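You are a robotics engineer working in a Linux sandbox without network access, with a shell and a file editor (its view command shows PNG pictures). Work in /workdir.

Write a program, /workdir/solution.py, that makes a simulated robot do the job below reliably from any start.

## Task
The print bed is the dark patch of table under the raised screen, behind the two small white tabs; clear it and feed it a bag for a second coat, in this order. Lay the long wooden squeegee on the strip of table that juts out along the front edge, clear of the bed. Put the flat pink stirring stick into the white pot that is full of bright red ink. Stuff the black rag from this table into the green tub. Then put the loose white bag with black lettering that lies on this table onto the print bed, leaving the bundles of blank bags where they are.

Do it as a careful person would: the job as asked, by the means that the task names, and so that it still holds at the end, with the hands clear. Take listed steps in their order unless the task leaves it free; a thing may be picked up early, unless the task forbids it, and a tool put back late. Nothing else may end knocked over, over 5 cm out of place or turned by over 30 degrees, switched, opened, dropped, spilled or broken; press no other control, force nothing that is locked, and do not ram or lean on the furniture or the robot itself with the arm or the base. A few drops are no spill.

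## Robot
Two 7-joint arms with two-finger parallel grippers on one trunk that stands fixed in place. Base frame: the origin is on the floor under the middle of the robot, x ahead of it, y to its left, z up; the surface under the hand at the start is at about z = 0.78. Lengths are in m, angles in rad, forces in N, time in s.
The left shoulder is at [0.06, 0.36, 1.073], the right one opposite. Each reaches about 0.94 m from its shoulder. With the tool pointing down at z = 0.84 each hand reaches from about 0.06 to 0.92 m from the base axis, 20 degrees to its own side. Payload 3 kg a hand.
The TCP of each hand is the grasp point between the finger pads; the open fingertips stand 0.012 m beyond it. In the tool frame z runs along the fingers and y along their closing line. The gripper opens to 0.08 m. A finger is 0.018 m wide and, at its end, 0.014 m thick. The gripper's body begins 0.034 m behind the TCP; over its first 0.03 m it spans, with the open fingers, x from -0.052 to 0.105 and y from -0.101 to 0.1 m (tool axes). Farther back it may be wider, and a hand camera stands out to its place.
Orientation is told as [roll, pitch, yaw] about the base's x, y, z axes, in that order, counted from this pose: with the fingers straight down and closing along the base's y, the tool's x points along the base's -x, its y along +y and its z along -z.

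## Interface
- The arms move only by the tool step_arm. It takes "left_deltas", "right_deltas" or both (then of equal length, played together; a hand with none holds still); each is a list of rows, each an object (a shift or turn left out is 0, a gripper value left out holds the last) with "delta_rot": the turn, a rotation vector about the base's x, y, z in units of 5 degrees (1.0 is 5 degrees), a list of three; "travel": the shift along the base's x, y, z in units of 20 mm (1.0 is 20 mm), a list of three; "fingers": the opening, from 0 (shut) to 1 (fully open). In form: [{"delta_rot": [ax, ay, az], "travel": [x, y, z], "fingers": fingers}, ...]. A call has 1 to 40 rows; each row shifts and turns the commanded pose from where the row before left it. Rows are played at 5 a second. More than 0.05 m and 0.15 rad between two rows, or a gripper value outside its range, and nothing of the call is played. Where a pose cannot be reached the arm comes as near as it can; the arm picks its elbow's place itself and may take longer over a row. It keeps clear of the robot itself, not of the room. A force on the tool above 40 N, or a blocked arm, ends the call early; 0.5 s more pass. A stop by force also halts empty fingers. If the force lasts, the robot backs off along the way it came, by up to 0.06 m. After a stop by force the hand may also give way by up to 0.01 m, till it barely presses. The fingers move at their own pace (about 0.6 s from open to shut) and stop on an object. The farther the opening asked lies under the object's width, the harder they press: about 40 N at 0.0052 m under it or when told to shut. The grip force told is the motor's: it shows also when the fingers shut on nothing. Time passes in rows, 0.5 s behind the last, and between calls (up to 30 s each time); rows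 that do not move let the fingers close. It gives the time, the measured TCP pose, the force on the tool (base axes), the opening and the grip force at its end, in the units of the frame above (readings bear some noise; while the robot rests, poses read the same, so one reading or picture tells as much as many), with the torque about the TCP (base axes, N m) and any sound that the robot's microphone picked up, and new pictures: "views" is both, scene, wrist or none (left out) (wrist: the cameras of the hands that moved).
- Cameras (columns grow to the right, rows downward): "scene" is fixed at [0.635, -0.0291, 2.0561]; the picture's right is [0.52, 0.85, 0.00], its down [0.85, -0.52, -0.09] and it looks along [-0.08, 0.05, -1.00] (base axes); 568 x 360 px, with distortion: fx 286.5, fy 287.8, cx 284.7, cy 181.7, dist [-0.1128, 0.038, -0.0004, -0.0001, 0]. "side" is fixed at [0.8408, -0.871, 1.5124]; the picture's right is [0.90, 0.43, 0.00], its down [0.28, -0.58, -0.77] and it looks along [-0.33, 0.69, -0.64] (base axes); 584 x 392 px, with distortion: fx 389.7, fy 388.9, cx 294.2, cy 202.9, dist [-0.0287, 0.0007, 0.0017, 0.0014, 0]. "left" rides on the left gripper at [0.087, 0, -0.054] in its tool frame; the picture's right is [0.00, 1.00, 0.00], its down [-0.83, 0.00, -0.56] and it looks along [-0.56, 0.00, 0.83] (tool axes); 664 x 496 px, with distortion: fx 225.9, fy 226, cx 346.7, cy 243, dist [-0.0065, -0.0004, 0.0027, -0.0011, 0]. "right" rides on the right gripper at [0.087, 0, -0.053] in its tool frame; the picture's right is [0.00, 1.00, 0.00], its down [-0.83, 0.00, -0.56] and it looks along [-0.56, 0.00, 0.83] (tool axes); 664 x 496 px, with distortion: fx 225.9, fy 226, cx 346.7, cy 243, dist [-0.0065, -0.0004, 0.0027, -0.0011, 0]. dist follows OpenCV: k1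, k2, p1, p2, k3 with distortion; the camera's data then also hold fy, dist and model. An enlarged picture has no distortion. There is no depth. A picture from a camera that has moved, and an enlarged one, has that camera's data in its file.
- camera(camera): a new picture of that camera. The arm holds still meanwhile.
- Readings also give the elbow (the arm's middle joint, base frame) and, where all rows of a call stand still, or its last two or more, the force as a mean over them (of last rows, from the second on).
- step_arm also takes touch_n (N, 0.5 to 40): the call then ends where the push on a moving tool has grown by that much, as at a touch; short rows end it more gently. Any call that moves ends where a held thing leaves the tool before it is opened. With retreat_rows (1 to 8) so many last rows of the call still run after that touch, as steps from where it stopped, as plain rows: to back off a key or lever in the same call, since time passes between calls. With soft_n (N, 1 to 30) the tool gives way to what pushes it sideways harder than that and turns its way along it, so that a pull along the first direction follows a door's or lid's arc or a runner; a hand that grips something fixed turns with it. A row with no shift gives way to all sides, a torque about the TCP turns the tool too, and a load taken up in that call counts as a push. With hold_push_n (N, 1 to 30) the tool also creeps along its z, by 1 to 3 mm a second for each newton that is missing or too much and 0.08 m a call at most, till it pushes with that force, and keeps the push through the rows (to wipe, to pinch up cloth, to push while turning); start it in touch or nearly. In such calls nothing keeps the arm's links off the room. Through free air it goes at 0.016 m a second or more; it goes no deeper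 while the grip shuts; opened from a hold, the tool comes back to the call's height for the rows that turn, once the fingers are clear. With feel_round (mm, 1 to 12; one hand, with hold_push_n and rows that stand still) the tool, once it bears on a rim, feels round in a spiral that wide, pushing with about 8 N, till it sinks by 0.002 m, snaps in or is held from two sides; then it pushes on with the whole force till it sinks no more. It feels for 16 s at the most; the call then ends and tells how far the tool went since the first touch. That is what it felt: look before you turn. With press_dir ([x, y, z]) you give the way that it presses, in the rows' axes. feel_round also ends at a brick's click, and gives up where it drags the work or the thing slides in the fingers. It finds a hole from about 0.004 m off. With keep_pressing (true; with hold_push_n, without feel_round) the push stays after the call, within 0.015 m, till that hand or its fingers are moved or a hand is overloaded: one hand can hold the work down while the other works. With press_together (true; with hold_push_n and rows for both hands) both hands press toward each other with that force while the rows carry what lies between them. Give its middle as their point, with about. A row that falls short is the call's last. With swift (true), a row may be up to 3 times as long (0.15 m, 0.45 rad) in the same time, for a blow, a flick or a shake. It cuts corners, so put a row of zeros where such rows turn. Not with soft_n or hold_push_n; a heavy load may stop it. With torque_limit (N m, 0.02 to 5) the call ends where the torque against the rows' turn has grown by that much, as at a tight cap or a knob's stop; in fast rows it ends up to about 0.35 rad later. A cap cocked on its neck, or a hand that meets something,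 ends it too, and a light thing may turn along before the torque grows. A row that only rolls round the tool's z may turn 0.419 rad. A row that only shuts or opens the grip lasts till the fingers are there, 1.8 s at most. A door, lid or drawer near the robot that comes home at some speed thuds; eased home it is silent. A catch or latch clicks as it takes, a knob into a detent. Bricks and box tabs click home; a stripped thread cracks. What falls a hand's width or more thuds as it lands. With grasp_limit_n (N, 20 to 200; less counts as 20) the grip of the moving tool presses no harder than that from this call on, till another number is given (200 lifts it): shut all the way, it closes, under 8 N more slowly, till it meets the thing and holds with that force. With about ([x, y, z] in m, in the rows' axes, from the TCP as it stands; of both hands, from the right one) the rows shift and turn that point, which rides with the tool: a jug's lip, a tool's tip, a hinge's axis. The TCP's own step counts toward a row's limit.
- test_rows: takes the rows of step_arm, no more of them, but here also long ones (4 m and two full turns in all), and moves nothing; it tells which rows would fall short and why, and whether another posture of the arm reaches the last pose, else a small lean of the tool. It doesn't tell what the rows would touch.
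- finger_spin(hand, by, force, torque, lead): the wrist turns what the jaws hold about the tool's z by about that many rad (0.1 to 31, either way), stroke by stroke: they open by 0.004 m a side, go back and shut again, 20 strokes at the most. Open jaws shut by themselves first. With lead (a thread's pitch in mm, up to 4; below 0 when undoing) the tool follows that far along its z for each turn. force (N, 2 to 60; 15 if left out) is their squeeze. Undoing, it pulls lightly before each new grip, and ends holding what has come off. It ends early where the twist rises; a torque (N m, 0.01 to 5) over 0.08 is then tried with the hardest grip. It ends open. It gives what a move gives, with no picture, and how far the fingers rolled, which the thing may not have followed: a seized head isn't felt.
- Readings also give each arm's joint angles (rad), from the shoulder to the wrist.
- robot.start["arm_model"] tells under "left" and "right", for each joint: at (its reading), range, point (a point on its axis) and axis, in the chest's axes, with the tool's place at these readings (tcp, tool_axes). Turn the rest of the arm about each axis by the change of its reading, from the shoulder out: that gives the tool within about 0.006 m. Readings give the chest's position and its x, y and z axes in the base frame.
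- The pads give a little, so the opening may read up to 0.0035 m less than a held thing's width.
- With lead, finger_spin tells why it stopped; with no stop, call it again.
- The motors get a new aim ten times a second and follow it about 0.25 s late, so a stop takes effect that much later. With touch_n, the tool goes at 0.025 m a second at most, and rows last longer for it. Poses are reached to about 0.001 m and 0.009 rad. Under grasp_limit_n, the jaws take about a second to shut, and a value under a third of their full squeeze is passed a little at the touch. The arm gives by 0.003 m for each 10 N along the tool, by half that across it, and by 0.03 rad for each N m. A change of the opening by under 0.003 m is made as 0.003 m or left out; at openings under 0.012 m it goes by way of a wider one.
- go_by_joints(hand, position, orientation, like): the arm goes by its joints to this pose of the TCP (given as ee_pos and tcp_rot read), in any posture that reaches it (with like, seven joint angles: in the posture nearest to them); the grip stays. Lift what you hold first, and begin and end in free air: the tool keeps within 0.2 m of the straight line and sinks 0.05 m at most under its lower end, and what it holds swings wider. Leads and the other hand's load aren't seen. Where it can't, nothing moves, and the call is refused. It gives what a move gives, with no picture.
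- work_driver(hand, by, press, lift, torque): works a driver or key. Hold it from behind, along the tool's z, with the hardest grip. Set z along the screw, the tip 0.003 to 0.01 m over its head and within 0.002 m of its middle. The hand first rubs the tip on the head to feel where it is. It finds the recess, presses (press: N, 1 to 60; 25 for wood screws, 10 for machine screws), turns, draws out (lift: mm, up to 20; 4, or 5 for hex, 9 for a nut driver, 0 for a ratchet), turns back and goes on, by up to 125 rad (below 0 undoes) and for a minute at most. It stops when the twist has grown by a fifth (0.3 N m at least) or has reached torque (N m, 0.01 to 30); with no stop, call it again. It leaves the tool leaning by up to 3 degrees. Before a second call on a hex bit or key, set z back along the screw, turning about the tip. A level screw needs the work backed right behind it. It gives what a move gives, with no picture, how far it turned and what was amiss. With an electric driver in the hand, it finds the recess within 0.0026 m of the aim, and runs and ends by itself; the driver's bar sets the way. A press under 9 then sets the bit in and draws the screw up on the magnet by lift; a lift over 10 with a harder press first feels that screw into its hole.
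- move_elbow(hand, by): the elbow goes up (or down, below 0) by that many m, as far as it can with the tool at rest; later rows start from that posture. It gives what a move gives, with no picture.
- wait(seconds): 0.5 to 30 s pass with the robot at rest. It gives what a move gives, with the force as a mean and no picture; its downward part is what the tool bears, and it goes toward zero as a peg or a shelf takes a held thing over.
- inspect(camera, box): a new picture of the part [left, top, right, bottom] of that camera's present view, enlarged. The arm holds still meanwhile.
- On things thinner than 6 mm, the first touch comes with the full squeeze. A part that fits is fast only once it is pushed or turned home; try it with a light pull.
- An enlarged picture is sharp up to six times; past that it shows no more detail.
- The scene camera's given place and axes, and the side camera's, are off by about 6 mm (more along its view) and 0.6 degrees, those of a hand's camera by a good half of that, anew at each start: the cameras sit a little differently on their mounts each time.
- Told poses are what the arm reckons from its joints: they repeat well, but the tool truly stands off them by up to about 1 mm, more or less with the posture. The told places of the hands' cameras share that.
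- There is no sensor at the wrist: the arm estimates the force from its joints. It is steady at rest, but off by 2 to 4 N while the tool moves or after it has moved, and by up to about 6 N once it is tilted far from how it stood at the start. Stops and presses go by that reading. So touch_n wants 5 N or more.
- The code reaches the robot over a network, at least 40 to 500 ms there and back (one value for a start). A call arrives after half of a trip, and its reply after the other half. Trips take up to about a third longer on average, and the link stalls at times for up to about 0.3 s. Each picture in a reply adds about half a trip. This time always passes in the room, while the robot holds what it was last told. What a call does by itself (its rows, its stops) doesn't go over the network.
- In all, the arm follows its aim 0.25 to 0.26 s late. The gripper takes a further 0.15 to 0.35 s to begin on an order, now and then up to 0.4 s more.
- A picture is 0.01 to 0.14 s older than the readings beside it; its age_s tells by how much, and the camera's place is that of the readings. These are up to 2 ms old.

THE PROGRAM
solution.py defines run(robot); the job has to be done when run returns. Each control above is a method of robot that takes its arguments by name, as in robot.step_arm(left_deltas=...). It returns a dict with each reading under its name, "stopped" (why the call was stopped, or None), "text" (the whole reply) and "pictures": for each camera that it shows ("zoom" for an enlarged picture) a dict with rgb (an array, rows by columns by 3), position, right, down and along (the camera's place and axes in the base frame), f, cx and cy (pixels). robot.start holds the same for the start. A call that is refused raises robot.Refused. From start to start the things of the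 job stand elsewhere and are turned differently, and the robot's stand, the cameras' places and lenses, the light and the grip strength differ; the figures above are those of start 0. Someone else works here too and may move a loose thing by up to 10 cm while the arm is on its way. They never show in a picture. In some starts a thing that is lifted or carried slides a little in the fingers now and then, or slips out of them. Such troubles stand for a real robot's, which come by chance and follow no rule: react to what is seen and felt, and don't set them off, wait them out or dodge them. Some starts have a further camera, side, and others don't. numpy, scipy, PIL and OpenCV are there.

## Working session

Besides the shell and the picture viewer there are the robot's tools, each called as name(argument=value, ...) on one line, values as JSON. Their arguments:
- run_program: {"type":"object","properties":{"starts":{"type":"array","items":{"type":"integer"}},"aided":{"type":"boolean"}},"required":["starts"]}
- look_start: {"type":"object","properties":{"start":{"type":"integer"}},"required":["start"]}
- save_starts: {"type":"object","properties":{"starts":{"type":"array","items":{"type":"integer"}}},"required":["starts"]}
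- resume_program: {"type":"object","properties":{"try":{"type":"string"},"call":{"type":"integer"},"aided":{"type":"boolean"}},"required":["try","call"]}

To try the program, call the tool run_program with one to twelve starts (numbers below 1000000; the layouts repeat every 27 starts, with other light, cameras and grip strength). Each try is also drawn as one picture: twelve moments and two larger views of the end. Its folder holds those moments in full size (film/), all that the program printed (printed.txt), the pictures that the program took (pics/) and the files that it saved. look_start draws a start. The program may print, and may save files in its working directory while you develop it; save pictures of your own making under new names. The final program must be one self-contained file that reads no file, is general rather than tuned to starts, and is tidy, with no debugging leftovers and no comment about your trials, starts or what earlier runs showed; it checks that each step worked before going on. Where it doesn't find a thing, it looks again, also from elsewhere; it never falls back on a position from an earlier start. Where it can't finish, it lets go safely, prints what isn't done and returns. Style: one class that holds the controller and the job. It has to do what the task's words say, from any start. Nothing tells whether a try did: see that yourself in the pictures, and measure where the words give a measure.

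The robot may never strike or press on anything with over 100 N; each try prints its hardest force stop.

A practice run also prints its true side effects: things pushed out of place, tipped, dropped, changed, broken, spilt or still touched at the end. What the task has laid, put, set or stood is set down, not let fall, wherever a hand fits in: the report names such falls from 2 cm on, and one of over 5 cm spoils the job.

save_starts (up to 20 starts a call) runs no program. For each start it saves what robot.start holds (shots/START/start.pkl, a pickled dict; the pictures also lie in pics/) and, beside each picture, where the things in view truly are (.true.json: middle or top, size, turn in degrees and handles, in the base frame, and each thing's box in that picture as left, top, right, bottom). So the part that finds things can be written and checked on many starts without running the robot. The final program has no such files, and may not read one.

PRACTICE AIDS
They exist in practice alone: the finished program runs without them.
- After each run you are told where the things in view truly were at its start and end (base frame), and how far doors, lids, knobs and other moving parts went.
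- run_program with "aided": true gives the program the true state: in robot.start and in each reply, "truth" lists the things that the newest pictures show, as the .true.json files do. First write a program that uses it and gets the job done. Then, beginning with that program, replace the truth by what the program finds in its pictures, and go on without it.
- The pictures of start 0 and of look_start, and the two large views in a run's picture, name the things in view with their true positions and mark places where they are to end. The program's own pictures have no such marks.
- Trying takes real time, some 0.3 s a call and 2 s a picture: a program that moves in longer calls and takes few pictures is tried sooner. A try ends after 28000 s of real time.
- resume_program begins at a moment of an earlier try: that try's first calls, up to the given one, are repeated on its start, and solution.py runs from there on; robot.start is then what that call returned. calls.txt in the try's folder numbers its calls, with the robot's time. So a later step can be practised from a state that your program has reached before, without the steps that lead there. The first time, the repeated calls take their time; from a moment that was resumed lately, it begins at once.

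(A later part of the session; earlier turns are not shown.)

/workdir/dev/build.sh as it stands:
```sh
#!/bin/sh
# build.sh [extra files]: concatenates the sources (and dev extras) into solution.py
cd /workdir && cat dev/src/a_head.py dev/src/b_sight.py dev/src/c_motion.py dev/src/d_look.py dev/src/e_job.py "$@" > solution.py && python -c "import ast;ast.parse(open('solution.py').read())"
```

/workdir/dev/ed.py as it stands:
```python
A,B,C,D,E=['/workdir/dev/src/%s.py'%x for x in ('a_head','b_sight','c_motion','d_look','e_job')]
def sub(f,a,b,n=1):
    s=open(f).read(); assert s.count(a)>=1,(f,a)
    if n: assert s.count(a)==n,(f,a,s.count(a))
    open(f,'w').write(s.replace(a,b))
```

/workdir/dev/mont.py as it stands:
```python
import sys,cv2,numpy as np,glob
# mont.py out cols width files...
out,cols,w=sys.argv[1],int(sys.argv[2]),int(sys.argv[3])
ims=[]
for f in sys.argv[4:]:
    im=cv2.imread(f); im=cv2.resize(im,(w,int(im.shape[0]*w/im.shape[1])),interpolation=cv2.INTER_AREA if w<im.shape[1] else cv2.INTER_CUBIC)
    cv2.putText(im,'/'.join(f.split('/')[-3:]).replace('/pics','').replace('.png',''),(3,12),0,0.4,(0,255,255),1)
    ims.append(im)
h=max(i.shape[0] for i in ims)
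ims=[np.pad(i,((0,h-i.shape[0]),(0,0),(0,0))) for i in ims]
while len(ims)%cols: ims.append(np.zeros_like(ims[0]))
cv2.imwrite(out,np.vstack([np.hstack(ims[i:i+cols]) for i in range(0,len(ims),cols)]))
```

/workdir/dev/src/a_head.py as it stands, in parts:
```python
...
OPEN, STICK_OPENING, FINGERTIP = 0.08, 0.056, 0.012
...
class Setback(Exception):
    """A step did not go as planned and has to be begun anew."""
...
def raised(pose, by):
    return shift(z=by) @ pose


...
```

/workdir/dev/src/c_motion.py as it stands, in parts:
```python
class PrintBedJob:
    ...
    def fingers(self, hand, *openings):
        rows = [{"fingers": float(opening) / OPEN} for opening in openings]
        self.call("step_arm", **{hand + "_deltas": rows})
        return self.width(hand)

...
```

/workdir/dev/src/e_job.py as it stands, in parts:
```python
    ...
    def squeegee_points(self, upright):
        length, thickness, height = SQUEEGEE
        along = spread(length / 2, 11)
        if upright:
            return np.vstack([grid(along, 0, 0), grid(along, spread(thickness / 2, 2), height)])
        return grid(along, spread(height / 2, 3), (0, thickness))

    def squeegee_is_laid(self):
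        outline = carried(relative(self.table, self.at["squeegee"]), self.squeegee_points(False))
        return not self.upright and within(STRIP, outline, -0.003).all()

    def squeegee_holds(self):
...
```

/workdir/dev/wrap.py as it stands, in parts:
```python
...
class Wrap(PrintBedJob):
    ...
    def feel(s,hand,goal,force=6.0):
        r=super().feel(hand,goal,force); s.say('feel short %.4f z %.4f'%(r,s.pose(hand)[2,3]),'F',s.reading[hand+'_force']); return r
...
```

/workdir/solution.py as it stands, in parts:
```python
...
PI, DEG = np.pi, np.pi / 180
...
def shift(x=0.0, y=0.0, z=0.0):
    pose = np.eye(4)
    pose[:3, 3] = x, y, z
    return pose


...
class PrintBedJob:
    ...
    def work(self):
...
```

resume_program(try="033_start115", call=126, aided=true)

```text
start 115: the program ran to its end; ended at 284 s after 8 calls; force stops 0; side effects: squeegee is still touched; picture: runs/034_start115/film.png
truly, at the start (base frame, m): long squeegee middle [0.846, 0.042, 0.821], turned -24.0 degrees; table front strip top [0.325, -0.545, 0.78], turned -90.0 degrees; pink ink stirrer middle [0.854, -0.097, 0.783], turned 172.0 degrees; red ink pot middle [0.243, -0.071, 0.828], turned -124.0 degrees; black rag middle [0.709, -0.282, 0.789], its own corners [[0.641, -0.334, 0.78], [0.773, -0.339, 0.78], [0.78, -0.217, 0.78], [0.628, -0.218, 0.784]], 72% lying open; green tub middle [0.314, -0.234, 0.835], turned 173.0 degrees; freshly printed carrier bag middle [0.713, 0.463, 0.812], its own corners [[0.742, 0.805, 0.819], [0.391, 0.38, 0.78], [0.681, 0.13, 0.78], [1.033, 0.545, 0.782]], 100% lying open; print bed top [0.742, -0.093, 0.78], turned -90.0 degrees; lid middle [0.727, -0.516, 1.008], turned 4.0 degrees
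truly, at the end (base frame, m): long squeegee middle [0.603, 0.009, 0.791], turned -35.0 degrees; table front strip top [0.325, -0.545, 0.78], turned -90.0 degrees; pink ink stirrer middle [0.854, -0.097, 0.783], turned 172.0 degrees; red ink pot middle [0.243, -0.071, 0.828], turned -124.0 degrees; black rag middle [0.709, -0.282, 0.789], its own corners [[0.641, -0.334, 0.78], [0.773, -0.339, 0.78], [0.78, -0.217, 0.78], [0.628, -0.218, 0.784]], 72% lying open; green tub middle [0.314, -0.234, 0.835], turned 173.0 degrees; freshly printed carrier bag middle [0.713, 0.463, 0.812], its own corners [[0.742, 0.805, 0.819], [0.391, 0.38, 0.78], [0.681, 0.13, 0.78], [1.033, 0.545, 0.782]], 100% lying open; print bed top [0.742, -0.093, 0.78], turned -90.0 degrees
truly, parts that move: printing screen turns from 0 (shut) to 100 (open) degrees: 100 at the start, 100 to 100 on the way, 100 at the end
start w 0.0796 p [0.6133, 0.0152, 0.8009] F [0.7, -0.2, 1.8] T [-0.12, 0.12, 0.02] None
0.076 w 0.0758 p [0.6132, 0.0149, 0.8012] F [-0.1, -1.5, 3.7] T [-0.17, 0.18, -0.05] None
0.072 w 0.0723 p [0.6128, 0.0152, 0.8017] F [0.8, -0.1, 3.8] T [-0.2, 0.22, 0.01] None
0.068 w 0.0684 p [0.613, 0.0157, 0.8021] F [0.7, -1.3, 5.1] T [-0.04, 0.22, 0.0] None
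0.064 w 0.0645 p [0.6135, 0.016, 0.8026] F [1.3, -0.8, 4.7] T [-0.05, 0.19, -0.09] None
0.06 w 0.0611 p [0.6133, 0.0156, 0.803] F [-0.1, -1.1, 7.4] T [-0.26, 0.33, -0.08] None
0.056 w 0.061 p [0.6133, 0.0156, 0.8031] F [-0.7, -1.1, 8.1] T [-0.3, 0.22, -0.11] None
0 w 0.0608 p [0.6133, 0.0156, 0.8031] F [-0.2, -1.2, 8.2] T [-0.19, 0.35, -0.1] None
([0.603, 0.009, 0.791], 84)
real 15s, calls 8
```

```bash
cd /workdir/dev; cat > /tmp/e.py <<'EOF'
from ed import *
sub(E,'''        if upright:
            if self.feel(hand, grasp) > 0.006:
                raise Setback("the fingers met something beside the squeegee")
        elif not 0.004 < self.feel(hand, raised(grasp, -0.008)) < 0.012:
            raise Setback("the finger did not come down on the squeegee's blade")
''','''        if upright:
            if self.feel(hand, grasp) > 0.006:
                raise Setback("the fingers met something beside the squeegee")
        else:
            if not 0.004 < self.feel(hand, raised(grasp, -0.008)) < 0.012:
                raise Setback("the finger did not come down on the squeegee's blade")
            self.fingers(hand, *np.linspace(OPEN, 0.06, 6)[1:])     # gently up the blade's slope
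''')
EOF
PYTHONPATH=. python /tmp/e.py; cd ..; sed -i "s/,s.reading\['text'\]\[-260:\].replace('\\\\n',' | '))/)/" dev/wrap.py; grep -c "text'\]\[-260" dev/wrap.py; dev/build.sh dev/wrap.py
```

```text
0
```

run_program(starts=[119,120,121,122,123,124,125,126,142,146])

```text
start 119: the program ran to its end; ended at 445 s after 184 calls; force stops 0; side effects: none; picture: runs/035_start119/film.png
truly, at the start (base frame, m): long squeegee middle [0.614, -0.038, 0.79], turned -59.0 degrees; table front strip top [0.325, -0.545, 0.78], turned -90.0 degrees; pink ink stirrer middle [0.886, 0.039, 0.783], turned 138.0 degrees; red ink pot middle [0.432, -0.029, 0.828], turned 90.0 degrees; black rag middle [0.709, -0.282, 0.789], its own corners [[0.641, -0.334, 0.78], [0.773, -0.339, 0.78], [0.78, -0.217, 0.78], [0.628, -0.218, 0.784]], 72% lying open; green tub middle [0.423, -0.492, 0.835], turned 15.0 degrees; freshly printed carrier bag middle [0.713, 0.463, 0.812], its own corners [[0.742, 0.805, 0.819], [0.391, 0.38, 0.78], [0.681, 0.13, 0.78], [1.033, 0.545, 0.782]], 100% lying open; print bed top [0.742, -0.093, 0.78], turned -90.0 degrees; lid middle [0.727, -0.516, 1.008], turned 4.0 degrees; large thinner bottle middle [0.727, -0.516, 0.896], turned 4.0 degrees; green ink pot middle [0.625, -0.55, 0.828], turned -50.0 degrees; red tool tin middle [0.85, -0.503, 0.865], turned -85.0 degrees
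truly, at the end (base frame, m): long squeegee middle [0.286, -0.146, 0.79], turned -90.0 degrees; table front strip top [0.325, -0.545, 0.78], turned -90.0 degrees; pink ink stirrer middle [0.417, -0.021, 0.854], turned 149.0 degrees; red ink pot middle [0.432, -0.029, 0.828], turned 90.0 degrees; black rag middle [0.423, -0.498, 0.81], its own corners [[0.406, -0.549, 0.828], [0.428, -0.49, 0.784], [0.453, -0.474, 0.784], [0.367, -0.477, 0.803]], 24% lying open; green tub middle [0.423, -0.492, 0.835], turned 15.0 degrees; freshly printed carrier bag middle [0.745, -0.102, 0.78], its own corners [[0.539, 0.173, 0.78], [0.552, -0.386, 0.78], [0.952, -0.377, 0.78], [0.938, 0.183, 0.78]], 100% lying open; print bed top [0.742, -0.093, 0.78], turned -90.0 degrees
truly, parts that move: left wing screw turns from 0 (shut) to 180 (open) degrees: -0 at the start, -0 to -0 on the way, -0 at the end; printing screen turns from 0 (shut) to 100 (open) degrees: 100 at the start, 100 to 100 on the way, 100 at the end; middle wing screw turns from 0 (shut) to 180 (open) degrees: -0 at the start, -0 to -0 on the way, -0 at the end
  [23 61s 97s] STOP stopped in row 12 (left hand): the held thing left the tool; the commanded pose is now the measured one
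  [23 61s 97s] SOUND , 0.0, 1.0]] | heard: thud | stopped in row 12 (left hand): the held thing left the tool; the commanded pose is now the meas
  [23 61s 97s] MOVE FAILED left 0.279 0.150 goal [0.636, -1.188, -0.242, 0.392, -0.053, 0.209] span 0.594 q [0.998, 0.866, -0.202, 1.052, 0.023, 1.41, -0.885]
laying the squeegee on the front strip: what the left hand held has slipped out of it
  [42 112s 171s] STOP stopped in row 3 (left hand): the held thing left the tool; the commanded pose is now the measured one
  [42 112s 171s] MOVE FAILED left 0.004 0.003 goal [0.699, -0.848, -0.235, -0.166, -0.053, 0.204] span 0.646 q [1.068, 0.86, -0.253, 1.388, 0.068, 1.079, -0.953]
laying the squeegee on the front strip: what the left hand held has slipped out of it
  [62 165s 253s] STOP stopped in row 1 (left hand): the held thing left the tool; the commanded pose is now the measured one
  [62 165s 253s] MOVE FAILED left 0.224 0.246 goal [0.636, -1.188, -0.242, 0.397, -0.052, 0.0] span 0.553 q [1.007, 0.759, -0.185, 1.58, 0.206, 0.864, -1.091]
laying the squeegee on the front strip: what the left hand held has slipped out of it
real 925s, cpu 63s, calls 184, pictures 34, t 445

start 120: the program ran to its end; ended at 271 s after 121 calls; force stops 0; side effects: none; picture: runs/035_start120/film.png
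truly, at the start (base frame, m): long squeegee middle [0.571, -0.12, 0.822], turned -24.0 degrees; table front strip top [0.325, -0.645, 0.78], turned -90.0 degrees; pink ink stirrer middle [0.872, -0.2, 0.783], turned 168.0 degrees; red ink pot middle [0.317, -0.093, 0.828], turned 79.0 degrees; black rag middle [0.709, -0.382, 0.789], its own corners [[0.641, -0.434, 0.78], [0.773, -0.439, 0.78], [0.78, -0.317, 0.78], [0.628, -0.318, 0.784]], 72% lying open; green tub middle [0.264, -0.312, 0.835], turned 94.0 degrees; freshly printed carrier bag middle [0.713, 0.363, 0.812], its own corners [[0.742, 0.705, 0.819], [0.391, 0.28, 0.78], [0.681, 0.03, 0.78], [1.033, 0.445, 0.782]], 100% lying open; print bed top [0.742, -0.193, 0.78], turned -90.0 degrees; lid middle [0.727, -0.616, 1.008], turned 4.0 degrees
truly, at the end (base frame, m): long squeegee middle [0.339, -0.725, 0.79], turned 90.0 degrees; table front strip top [0.325, -0.645, 0.78], turned -90.0 degrees; pink ink stirrer middle [0.304, -0.103, 0.854], turned -150.0 degrees; red ink pot middle [0.318, -0.093, 0.828], turned 79.0 degrees; black rag middle [0.253, -0.309, 0.814], its own corners [[0.236, -0.276, 0.784], [0.218, -0.345, 0.79], [0.284, -0.322, 0.784], [0.253, -0.284, 0.784]], 23% lying open; green tub middle [0.264, -0.312, 0.835], turned 94.0 degrees; freshly printed carrier bag middle [0.745, -0.198, 0.78], its own corners [[0.548, 0.084, 0.78], [0.542, -0.476, 0.78], [0.942, -0.48, 0.78], [0.948, 0.08, 0.78]], 100% lying open; print bed top [0.742, -0.193, 0.78], turned -90.0 degrees
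truly, parts that move: printing screen turns from 0 (shut) to 100 (open) degrees: 100 at the start, 100 to 100 on the way, 100 at the end
  [32 75s 131s] note#8 right squeegee NOT SEEN 
  [108 232s 705s] note#22 right bag   moved 0.053 9 BIG at [-0.005, -0.005, 92.045]
real 814s, cpu 33s, calls 121, pictures 25, t 271

start 121: the program ran to its end; ended at 251 s after 115 calls; force stops 0; side effects: none; picture: runs/035_start121/film.png
truly, at the start (base frame, m): long squeegee middle [0.825, 0.03, 0.821], turned 14.0 degrees; table front strip top [0.375, -0.595, 0.78], turned -90.0 degrees; pink ink stirrer middle [0.88, -0.206, 0.783], turned -156.0 degrees; red ink pot middle [0.324, -0.045, 0.828], turned 96.0 degrees; black rag middle [0.759, -0.332, 0.789], its own corners [[0.691, -0.384, 0.78], [0.823, -0.389, 0.78], [0.83, -0.267, 0.78], [0.678, -0.268, 0.784]], 72% lying open; green tub middle [0.484, -0.281, 0.835], turned 131.0 degrees; freshly printed carrier bag middle [0.763, 0.413, 0.812], its own corners [[0.792, 0.755, 0.819], [0.441, 0.33, 0.78], [0.731, 0.08, 0.78], [1.083, 0.495, 0.782]], 100% lying open; print bed top [0.792, -0.143, 0.78], turned -90.0 degrees; lid middle [0.777, -0.566, 1.008], turned 4.0 degrees
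truly, at the end (base frame, m): long squeegee middle [0.365, -0.558, 0.79], turned -85.0 degrees; table front strip top [0.375, -0.595, 0.78], turned -90.0 degrees; pink ink stirrer middle [0.312, -0.054, 0.854], turned -149.0 degrees; red ink pot middle [0.326, -0.044, 0.828], turned 97.0 degrees; black rag middle [0.493, -0.293, 0.806], its own corners [[0.46, -0.321, 0.785], [0.504, -0.31, 0.787], [0.522, -0.245, 0.784], [0.489, -0.225, 0.785]], 25% lying open; green tub middle [0.484, -0.281, 0.835], turned 131.0 degrees; freshly printed carrier bag middle [0.793, -0.142, 0.78], its own corners [[0.588, 0.135, 0.78], [0.597, -0.425, 0.78], [0.997, -0.419, 0.78], [0.988, 0.141, 0.78]], 100% lying open; print bed top [0.792, -0.143, 0.78], turned -90.0 degrees
truly, parts that move: printing screen turns from 0 (shut) to 100 (open) degrees: 100 at the start, 100 to 100 on the way, 100 at the end
real 734s, cpu 34s, calls 115, pictures 23, t 251

start 122: the program ran to its end; ended at 274 s after 116 calls; force stops 0; side effects: none; picture: runs/035_start122/film.png
truly, at the start (base frame, m): long squeegee middle [0.746, -0.128, 0.821], turned 6.0 degrees; table front strip top [0.375, -0.545, 0.78], turned -90.0 degrees; pink ink stirrer middle [0.861, 0.074, 0.783], turned 30.0 degrees; red ink pot middle [0.361, -0.007, 0.828], turned 11.0 degrees; black rag middle [0.759, -0.282, 0.789], its own corners [[0.69, -0.334, 0.78], [0.823, -0.339, 0.78], [0.83, -0.218, 0.78], [0.678, -0.218, 0.784]], 72% lying open; green tub middle [0.364, -0.316, 0.835], turned 64.0 degrees; freshly printed carrier bag middle [0.763, 0.463, 0.812], its own corners [[0.792, 0.805, 0.819], [0.441, 0.38, 0.78], [0.731, 0.13, 0.78], [1.083, 0.545, 0.782]],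 100% lying open; print bed top [0.792, -0.093, 0.78], turned -90.0 degrees; lid middle [0.777, -0.516, 1.008], turned 4.0 degrees; large thinner bottle middle [0.777, -0.516, 0.896], turned 4.0 degrees; green ink pot middle [0.675, -0.55, 0.828], turned -50.0 degrees
truly, at the end (base frame, m): long squeegee middle [0.331, -0.662, 0.79], turned 90.0 degrees; table front strip top [0.375, -0.545, 0.78], turned -90.0 degrees; pink ink stirrer middle [0.342, -0.02, 0.854], turned 29.0 degrees; red ink pot middle [0.358, -0.011, 0.828], turned 11.0 degrees; black rag middle [0.362, -0.325, 0.811], its own corners [[0.308, -0.292, 0.848], [0.362, -0.366, 0.784], [0.369, -0.296, 0.784], [0.355, -0.287, 0.784]], 23% lying open; green tub middle [0.364, -0.316, 0.835], turned 64.0 degrees; freshly printed carrier bag middle [0.802, -0.089, 0.78], its own corners [[0.61, 0.196, 0.78], [0.595, -0.363, 0.78], [0.994, -0.374, 0.78], [1.009, 0.185, 0.78]], 100% lying open; print bed top [0.792, -0.093, 0.78], turned -90.0 degrees
truly, parts that move: printing screen turns from 0 (shut) to 100 (open) degrees: 100 at the start, 100 to 100 on the way, 100 at the end
real 802s, cpu 33s, calls 116, pictures 24, t 273

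start 123: the program ran to its end; ended at 347 s after 141 calls; force stops 0; side effects: none; picture: runs/035_start123/film.png
truly, at the start (base frame, m): long squeegee middle [0.676, 0.148, 0.821], turned -1.0 degrees; table front strip top [0.325, -0.445, 0.78], turned -90.0 degrees; pink ink stirrer middle [0.924, 0.14, 0.783], turned 26.0 degrees; red ink pot middle [0.454, 0.075, 0.828], turned 79.0 degrees; black rag middle [0.709, -0.182, 0.789], its own corners [[0.64, -0.234, 0.78], [0.773, -0.239, 0.78], [0.78, -0.118, 0.78], [0.628, -0.118, 0.784]], 72% lying open; green tub middle [0.347, -0.222, 0.835], turned -134.0 degrees; freshly printed carrier bag middle [0.713, 0.563, 0.812], its own corners [[0.742, 0.905, 0.819], [0.391, 0.48, 0.78], [0.681, 0.23, 0.78], [1.033, 0.645, 0.782]], 100% lying open; print bed top [0.742, 0.007, 0.78], turned -90.0 degrees; lid middle [0.727, -0.416, 1.008], turned 4.0 degrees; large thinner bottle middle [0.727, -0.416, 0.896], turned 4.0 degrees
truly, at the end (base frame, m): long squeegee middle [0.324, 0.031, 0.79], turned -91.0 degrees; table front strip top [0.325, -0.445, 0.78], turned -90.0 degrees; pink ink stirrer middle [0.436, 0.084, 0.854], turned -30.0 degrees; red ink pot middle [0.452, 0.076, 0.828], turned 79.0 degrees; black rag middle [0.341, -0.218, 0.814], its own corners [[0.286, -0.238, 0.845], [0.379, -0.262, 0.784], [0.391, -0.229, 0.784], [0.304, -0.183, 0.789]], 30% lying open; green tub middle [0.345, -0.221, 0.835], turned -134.0 degrees; freshly printed carrier bag middle [0.746, -0.004, 0.78], its own corners [[0.544, 0.274, 0.78], [0.549, -0.286, 0.78], [0.948, -0.283, 0.78], [0.944, 0.277, 0.78]], 100% lying open; print bed top [0.742, 0.007, 0.78], turned -90.0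 degrees
truly, parts that move: printing screen turns from 0 (shut) to 100 (open) degrees: 100 at the start, 100 to 100 on the way, 100 at the end
real 943s, cpu 38s, calls 141, pictures 27, t 346

start 124: the program ran to its end; ended at 296 s after 119 calls; force stops 0; side effects: none; picture: runs/035_start124/film.png
truly, at the start (base frame, m): long squeegee middle [0.75, -0.201, 0.821], turned 13.0 degrees; table front strip top [0.375, -0.595, 0.78], turned -90.0 degrees; pink ink stirrer middle [0.819, -0.02, 0.783], turned -49.0 degrees; red ink pot middle [0.381, -0.011, 0.828], turned -180.0 degrees; black rag middle [0.759, -0.332, 0.789], its own corners [[0.69, -0.384, 0.78], [0.823, -0.389, 0.78], [0.83, -0.268, 0.78], [0.678, -0.268, 0.784]], 72% lying open; green tub middle [0.389, -0.657, 0.835], turned 135.0 degrees; freshly printed carrier bag middle [0.763, 0.413, 0.812], its own corners [[0.792, 0.755, 0.819], [0.441, 0.33, 0.78], [0.731, 0.08, 0.78], [1.083, 0.495, 0.782]], 100% lying open; print bed top [0.792, -0.143, 0.78], turned -90.0 degrees
truly, at the end (base frame, m): long squeegee middle [0.366, -0.279, 0.79], turned 90.0 degrees; table front strip top [0.375, -0.595, 0.78], turned -90.0 degrees; pink ink stirrer middle [0.366, -0.002, 0.854], turned -30.0 degrees; red ink pot middle [0.381, -0.011, 0.828], turned -180.0 degrees; black rag middle [0.385, -0.665, 0.816], its own corners [[0.356, -0.621, 0.784], [0.376, -0.685, 0.791], [0.422, -0.7, 0.785], [0.433, -0.683, 0.784]], 22% lying open; green tub middle [0.389, -0.657, 0.835], turned 135.0 degrees; freshly printed carrier bag middle [0.794, -0.145, 0.78], its own corners [[0.587, 0.13, 0.78], [0.6, -0.429, 0.78], [1.0, -0.421, 0.78], [0.987, 0.139,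 0.78]], 100% lying open; print bed top [0.792, -0.143, 0.78], turned -90.0 degrees
truly, parts that move: printing screen turns from 0 (shut) to 100 (open) degrees: 100 at the start, 100 to 100 on the way, 100 at the end
real 791s, cpu 29s, calls 119, pictures 23, t 295

start 125: the program ran to its end; ended at 288 s after 118 calls; force stops 0; side effects: none; picture: runs/035_start125/film.png
truly, at the start (base frame, m): long squeegee middle [0.566, -0.09, 0.821], turned -146.0 degrees; table front strip top [0.325, -0.645, 0.78], turned -90.0 degrees; pink ink stirrer middle [0.937, -0.115, 0.783], turned -157.0 degrees; red ink pot middle [0.334, 0.011, 0.828], turned -147.0 degrees; black rag middle [0.709, -0.382, 0.789], its own corners [[0.641, -0.434, 0.78], [0.773, -0.439, 0.78], [0.78, -0.317, 0.78], [0.628, -0.318, 0.784]], 72% lying open; green tub middle [0.453, -0.406, 0.835], turned -98.0 degrees; freshly printed carrier bag middle [0.713, 0.363, 0.812], its own corners [[0.742, 0.705, 0.819], [0.391, 0.28, 0.78], [0.681, 0.03, 0.78], [1.033, 0.445, 0.782]], 100% lying open; print bed top [0.742, -0.193, 0.78], turned -90.0 degrees; lid middle [0.727, -0.616, 1.008], turned 4.0 degrees; banded bag bundle middle [0.761, 0.456, 0.813], turned -89.0 degrees; banded bag bundle middle [0.764, 0.445, 0.804], turned -88.0 degrees
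truly, at the end (base frame, m): long squeegee middle [0.284, -0.24, 0.79], turned -90.0 degrees; table front strip top [0.325, -0.645, 0.78], turned -90.0 degrees; pink ink stirrer middle [0.318, 0.004, 0.854], turned -152.0 degrees; red ink pot middle [0.334, 0.011, 0.828], turned -147.0 degrees; black rag middle [0.451, -0.411, 0.812], its own corners [[0.42, -0.442, 0.787], [0.46, -0.452, 0.784], [0.498, -0.374, 0.784], [0.499, -0.373, 0.784]], 27% lying open; green tub middle [0.453, -0.406, 0.835], turned -98.0 degrees; freshly printed carrier bag middle [0.749, -0.193, 0.78], its own corners [[0.544, 0.083, 0.78], [0.554, -0.477, 0.78], [0.953, -0.47, 0.78], [0.944, 0.09, 0.78]], 100% lying open; print bed top [0.742, -0.193, 0.78], turned -90.0 degrees
truly, parts that move: printing screen turns from 0 (shut) to 100 (open) degrees: 100 at the start, 100 to 100 on the way, 100 at the end; right wing screw turns from 0 (shut) to 180 (open) degrees: -0 at the start, -0 to -0 on the way, -0 at the end
real 791s, cpu 31s, calls 118, pictures 23, t 288

start 126: the program ran to its end; ended at 289 s after 139 calls; force stops 0; side effects: none; picture: runs/035_start126/film.png
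truly, at the start (base frame, m): long squeegee middle [0.58, -0.074, 0.822], turned 126.0 degrees; table front strip top [0.325, -0.595, 0.78], turned -90.0 degrees; pink ink stirrer middle [0.818, -0.069, 0.783], turned 36.0 degrees; red ink pot middle [0.324, -0.138, 0.828], turned -51.0 degrees; black rag middle [0.709, -0.332, 0.789], its own corners [[0.641, -0.384, 0.78], [0.773, -0.389, 0.78], [0.78, -0.267, 0.78], [0.628, -0.268, 0.784]], 72% lying open; green tub middle [0.42, -0.413, 0.835], turned 150.0 degrees; freshly printed carrier bag middle [0.713, 0.413, 0.812], its own corners [[0.742, 0.755, 0.819], [0.391, 0.33, 0.78], [0.681, 0.08, 0.78], [1.033, 0.495, 0.782]], 100% lying open; print bed top [0.742, -0.143, 0.78], turned -90.0 degrees; lid middle [0.727, -0.566, 1.008], turned 4.0 degrees; large thinner bottle middle [0.727, -0.566, 0.896], turned 4.0 degrees; green ink pot middle [0.625, -0.6, 0.828], turned -50.0 degrees
truly, at the end (base frame, m): long squeegee middle [0.335, -0.726, 0.79], turned 88.0 degrees; table front strip top [0.325, -0.595, 0.78], turned -90.0 degrees; pink ink stirrer middle [0.31, -0.15, 0.854], turned 39.0 degrees; red ink pot middle [0.324, -0.138, 0.828], turned -51.0 degrees; black rag middle [0.419, -0.411, 0.814], its own corners [[0.387, -0.405, 0.792], [0.403, -0.465, 0.784], [0.475, -0.403, 0.784], [0.462, -0.39, 0.785]], 25% lying open; green tub middle [0.42, -0.413, 0.835], turned 150.0 degrees; freshly printed carrier bag middle [0.739, -0.149, 0.781], its own corners [[0.538, 0.13, 0.78], [0.541, -0.429, 0.78], [0.939, -0.429, 0.78], [0.938, 0.131, 0.78]], 100% lying open; print bed top [0.742, -0.143, 0.78], turned -90.0 degrees
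truly, parts that move: printing screen turns from 0 (shut) to 100 (open) degrees: 100 at the start, 100 to 100 on the way, 100 at the end
real 843s, cpu 39s, calls 139, pictures 26, t 289

start 142: the program ran to its end; ended at 328 s after 144 calls; force stops 0; side effects: none; picture: runs/035_start142/film.png
truly, at the start (base frame, m): long squeegee middle [0.846, 0.042, 0.821], turned -24.0 degrees; table front strip top [0.325, -0.545, 0.78], turned -90.0 degrees; pink ink stirrer middle [0.854, -0.097, 0.783], turned 172.0 degrees; red ink pot middle [0.243, -0.071, 0.828], turned -124.0 degrees; black rag middle [0.709, -0.282, 0.789], its own corners [[0.641, -0.334, 0.78], [0.773, -0.339, 0.78], [0.78, -0.217, 0.78], [0.628, -0.218, 0.784]], 72% lying open; green tub middle [0.314, -0.234, 0.835], turned 173.0 degrees; freshly printed carrier bag middle [0.713, 0.463, 0.812], its own corners [[0.742, 0.805, 0.819], [0.391, 0.38, 0.78], [0.681, 0.13, 0.78], [1.033, 0.545, 0.782]], 100% lying open; print bed top [0.742, -0.093, 0.78], turned -90.0 degrees; lid middle [0.727, -0.516, 1.008], turned 4.0 degrees; large thinner bottle middle [0.727, -0.516, 0.896], turned 4.0 degrees; green ink pot middle [0.625, -0.55, 0.828], turned -50.0 degrees
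truly, at the end (base frame, m): long squeegee middle [0.34, -0.743, 0.79], turned -90.0 degrees; table front strip top [0.325, -0.545, 0.78], turned -90.0 degrees; pink ink stirrer middle [0.233, -0.08, 0.854], turned -136.0 degrees; red ink pot middle [0.246, -0.068, 0.828], turned -123.0 degrees; black rag middle [0.322, -0.237, 0.81], its own corners [[0.333, -0.294, 0.864], [0.372, -0.222, 0.853], [0.363, -0.222, 0.788], [0.272, -0.27, 0.786]], 34% lying open; green tub middle [0.314, -0.234, 0.835], turned 173.0 degrees; freshly printed carrier bag middle [0.757, -0.09, 0.781], its own corners [[0.553, 0.187, 0.78], [0.561, -0.366, 0.78], [0.961, -0.367, 0.78], [0.953, 0.193, 0.78]], 100% lying open; print bed top [0.742, -0.093, 0.78], turned -90.0 degrees
truly, parts that move: printing screen turns from 0 (shut) to 100 (open) degrees: 100 at the start, 100 to 100 on the way, 100 at the end; left wing screw turns from 0 (shut) to 180 (open) degrees: -0 at the start, -0 to -0 on the way, -0 at the end; middle wing screw turns from 0 (shut) to 180 (open) degrees: -0 at the start, -0 to -0 on the way, -0 at the end
  [42 92s 143s] note#10 right squeegee   moved 0.039 0 BIG up
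  [130 288s 685s] note#24 right bag   moved 0.032 2 BIG at [-0.034, 0.417, 89.842]
real 837s, cpu 35s, calls 144, pictures 27, t 327

start 146: the program ran to its end; ended at 263 s after 117 calls; force stops 0; side effects: none; picture: runs/035_start146/film.png
truly, at the start (base frame, m): long squeegee middle [0.614, -0.038, 0.79], turned -59.0 degrees; table front strip top [0.325, -0.545, 0.78], turned -90.0 degrees; pink ink stirrer middle [0.886, 0.039, 0.783], turned 138.0 degrees; red ink pot middle [0.432, -0.029, 0.828], turned 90.0 degrees; black rag middle [0.709, -0.282, 0.789], its own corners [[0.641, -0.334, 0.78], [0.773, -0.339, 0.78], [0.78, -0.217, 0.78], [0.628, -0.218, 0.784]], 72% lying open; green tub middle [0.423, -0.492, 0.835], turned 15.0 degrees; freshly printed carrier bag middle [0.713, 0.463, 0.812], its own corners [[0.742, 0.805, 0.819], [0.391, 0.38, 0.78], [0.681, 0.13, 0.78], [1.033, 0.545, 0.782]], 100% lying open; print bed top [0.742, -0.093, 0.78], turned -90.0 degrees; lid middle [0.727, -0.516, 1.008], turned 4.0 degrees; large thinner bottle middle [0.727, -0.516, 0.896], turned 4.0 degrees; green ink pot middle [0.625, -0.55, 0.828], turned -50.0 degrees
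truly, at the end (base frame, m): long squeegee middle [0.322, -0.225, 0.79], turned -90.0 degrees; table front strip top [0.325, -0.545, 0.78], turned -90.0 degrees; pink ink stirrer middle [0.416, -0.022, 0.854], turned 151.0 degrees; red ink pot middle [0.432, -0.029, 0.828], turned 90.0 degrees; black rag middle [0.419, -0.488, 0.815], its own corners [[0.396, -0.453, 0.784], [0.374, -0.517, 0.784], [0.441, -0.48, 0.784], [0.425, -0.451, 0.788]], 24% lying open; green tub middle [0.423, -0.492, 0.835], turned 15.0 degrees; freshly printed carrier bag middle [0.744, -0.088, 0.78], its own corners [[0.542, 0.191, 0.78], [0.546, -0.369, 0.78], [0.946, -0.367, 0.78], [0.942, 0.193, 0.78]], 100% lying open; print bed top [0.742, -0.093, 0.78], turned -90.0 degrees
truly, parts that move: printing screen turns from 0 (shut) to 100 (open) degrees: 100 at the start, 100 to 100 on the way, 100 at the end
real 718s, cpu 35s, calls 117, pictures 24, t 262
```

```bash
cd /workdir; grep "squeegee" runs/035_start119/trace.txt | cut -c1-110 | grep -v "MOVE F"; echo; grep "bag\|NOT SEEN\|#9 " runs/035_start120/trace.txt | cut -c1-130; echo; grep "bag" runs/035_start142/trace.txt | cut -c1-130; cd dev; python s1.py squeegee 3 440 035_start120:8,9 035_start142:10; cp ../out/m.png ../out/m1.png; python s1.py bag 3 440 035_start120:22 035_start142:24,26;  python mont.py ../out/m2.png 1 1320 ../out/m1.png ../out/m.png
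```

```text
  [7 16s 26s] note#4 right squeegee   lying
  [10 33s 59s] plan squeegee left [0.69, 0.36] -> [0.64, 0.39]  6.1s
  [14 42s 71s] note#5 left squeegee   moved 0.011 1 lying
  [16 46s 77s] note#6 left squeegee   moved 0.005 0 lying
  [21 56s 89s] take squeegee 0.0606 0.8034
laying the squeegee on the front strip: what the left hand held has slipped out of it
  [28 76s 120s] note#7 right squeegee   lying
  [30 87s 136s] plan squeegee left [0.71, -0.17] -> [0.64, 0.39]  4.0s
  [34 96s 148s] note#8 left squeegee   moved 0.012 0 lying
  [36 100s 154s] note#9 left squeegee   moved 0.006 0 lying
  [41 111s 169s] take squeegee 0.0611 0.8031
laying the squeegee on the front strip: what the left hand held has slipped out of it
  [47 127s 193s] note#10 right squeegee   lying
  [49 138s 210s] plan squeegee left [0.7, -0.16] -> [0.64, 0.4]  4.6s
  [53 147s 224s] note#11 left squeegee   moved 0.013 1 lying
  [55 151s 231s] note#12 left squeegee   moved 0.005 1 lying
  [60 163s 249s] take squeegee 0.0624 0.8012
laying the squeegee on the front strip: what the left hand held has slipped out of it
  [67 180s 273s] note#13 right squeegee   lying
  [68 180s 284s] plan squeegee right [0.48, 0.15] -> [0.32, 0.07]  4.5s
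  [71 190s 291s] note#14 right squeegee   moved 0.004 0 lying
  [73 194s 296s] note#15 right squeegee   moved 0.002 0 lying
  [78 204s 312s] take squeegee 0.0611 0.8051
  [90 226s 347s] note#17 right squeegee   moved 0.002 0 lying
Done: laying the squeegee on the front strip

  [9 18s 37s] note#4 right bag   at [-0.038, 0.558, 49.996]
  [32 75s 131s] note#8 right squeegee NOT SEEN 
  [35 78s 137s] note#9 right squeegee   moved 0.011 0 lying
  [91 183s 467s] plan bag right [0.74, -0.32] -> [0.61, 1.64] spot [-0.233, 0.075] open 0.00 len 0.70 lean 0 1.1s
  [95 194s 481s] note#20 right bag   moved 0.002 0 at [-0.037, 0.56, 50.292]
  [105 228s 698s] plan bag right [0.66, 0.98] -> [0.69, 0.78] spot [-0.163, 0.0] open 0.08 len 0.03 lean 0 0.9s
  [108 232s 705s] note#22 right bag   moved 0.053 9 BIG at [-0.005, -0.005, 92.045]
  [109 232s 709s] plan bag right [0.69, 0.82] -> [0.69, 0.78] spot [-0.163, 0.0] open 0.08 len 0.01 lean 0 0.9s
  [119 263s 803s] note#24 right bag   moved 0.002 1 at [0.001, 0.0, 90.089]
Done: putting the bag onto the print bed

  [9 18s 33s] note#4 right bag   at [-0.027, 0.558, 49.474]
  [114 240s 522s] plan bag left [0.41, -2.05] -> [0.6, -0.83] spot [-0.233, 0.135] open 0.00 len 0.30 lean 0 1.1s
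  [117 246s 533s] note#22 left bag   moved 0.005 0 at [-0.032, 0.56, 49.025]
  [126 279s 668s] plan bag right [0.76, 0.07] -> [0.58, 0.65] spot [-0.188, 0.12] open 0.08 len 0.44 lean 0 1.0s
  [130 288s 685s] note#24 right bag   moved 0.032 2 BIG at [-0.034, 0.417, 89.842]
  [131 288s 690s] plan bag right [0.73, 0.04] -> [0.58, 0.65] spot [-0.188, 0.12] open 0.08 len 0.42 lean 0 0.9s
  [141 318s 822s] note#26 right bag   moved 0.012 0 at [0.012, 0.006, 90.841]
Done: putting the bag onto the print bed
```

View /workdir/out/m2.png

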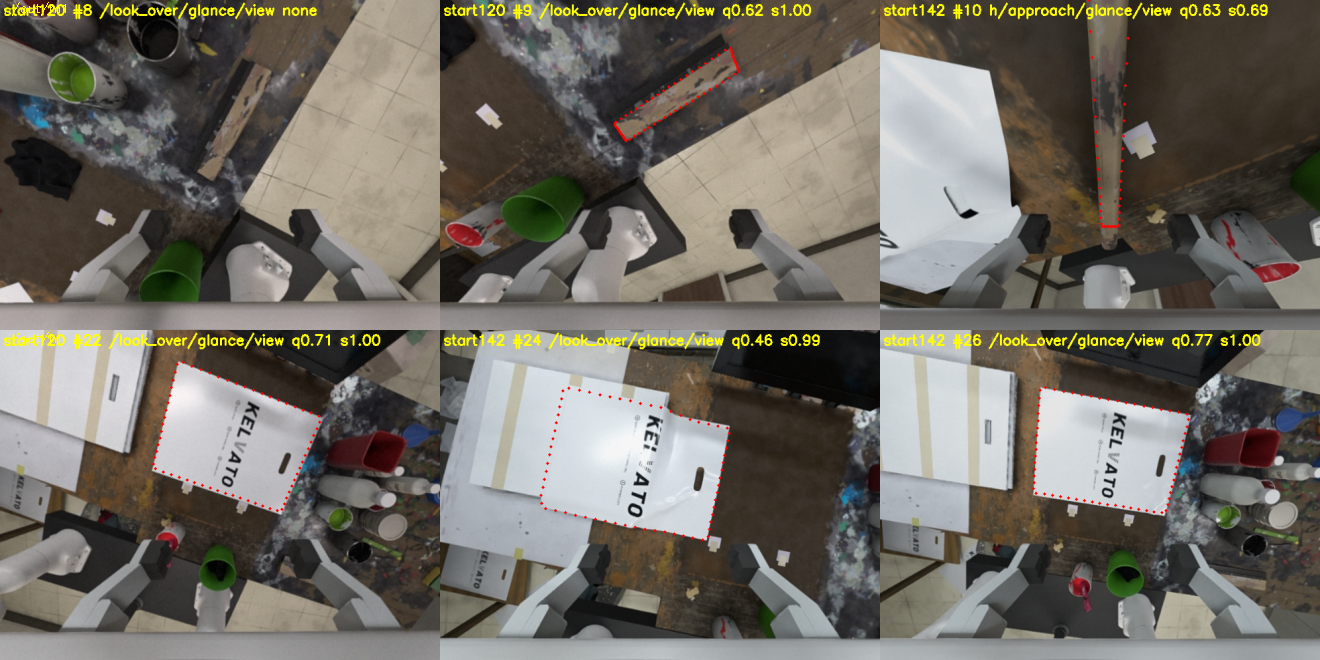

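```bash
cd /workdir; cat > dev/xshift.py <<'EOF'
class Shifted(Wrap):
    done=set()
    def jolt(s,name):
        if name in s.done or name not in s.at: return
        s.done=s.done|{name}; a=np.random.default_rng(int(1000*abs(s.at[name][0,3]))).uniform(0,2*PI)
        s.at[name]=shift(.09*np.cos(a),.09*np.sin(a))@s.at[name]
    def approach(s,name,*a): s.jolt(name); return super().approach(name,*a)
    def lower_into_pot(s,*a): s.jolt('pot'); return super().lower_into_pot(*a)
    def over_tub(s,*a): s.jolt('tub'); return super().over_tub(*a)
def run(robot):
    j=Shifted(robot); j.work()
EOF
dev/build.sh dev/wrap.py dev/xshift.py
```

```text
(no output)
```

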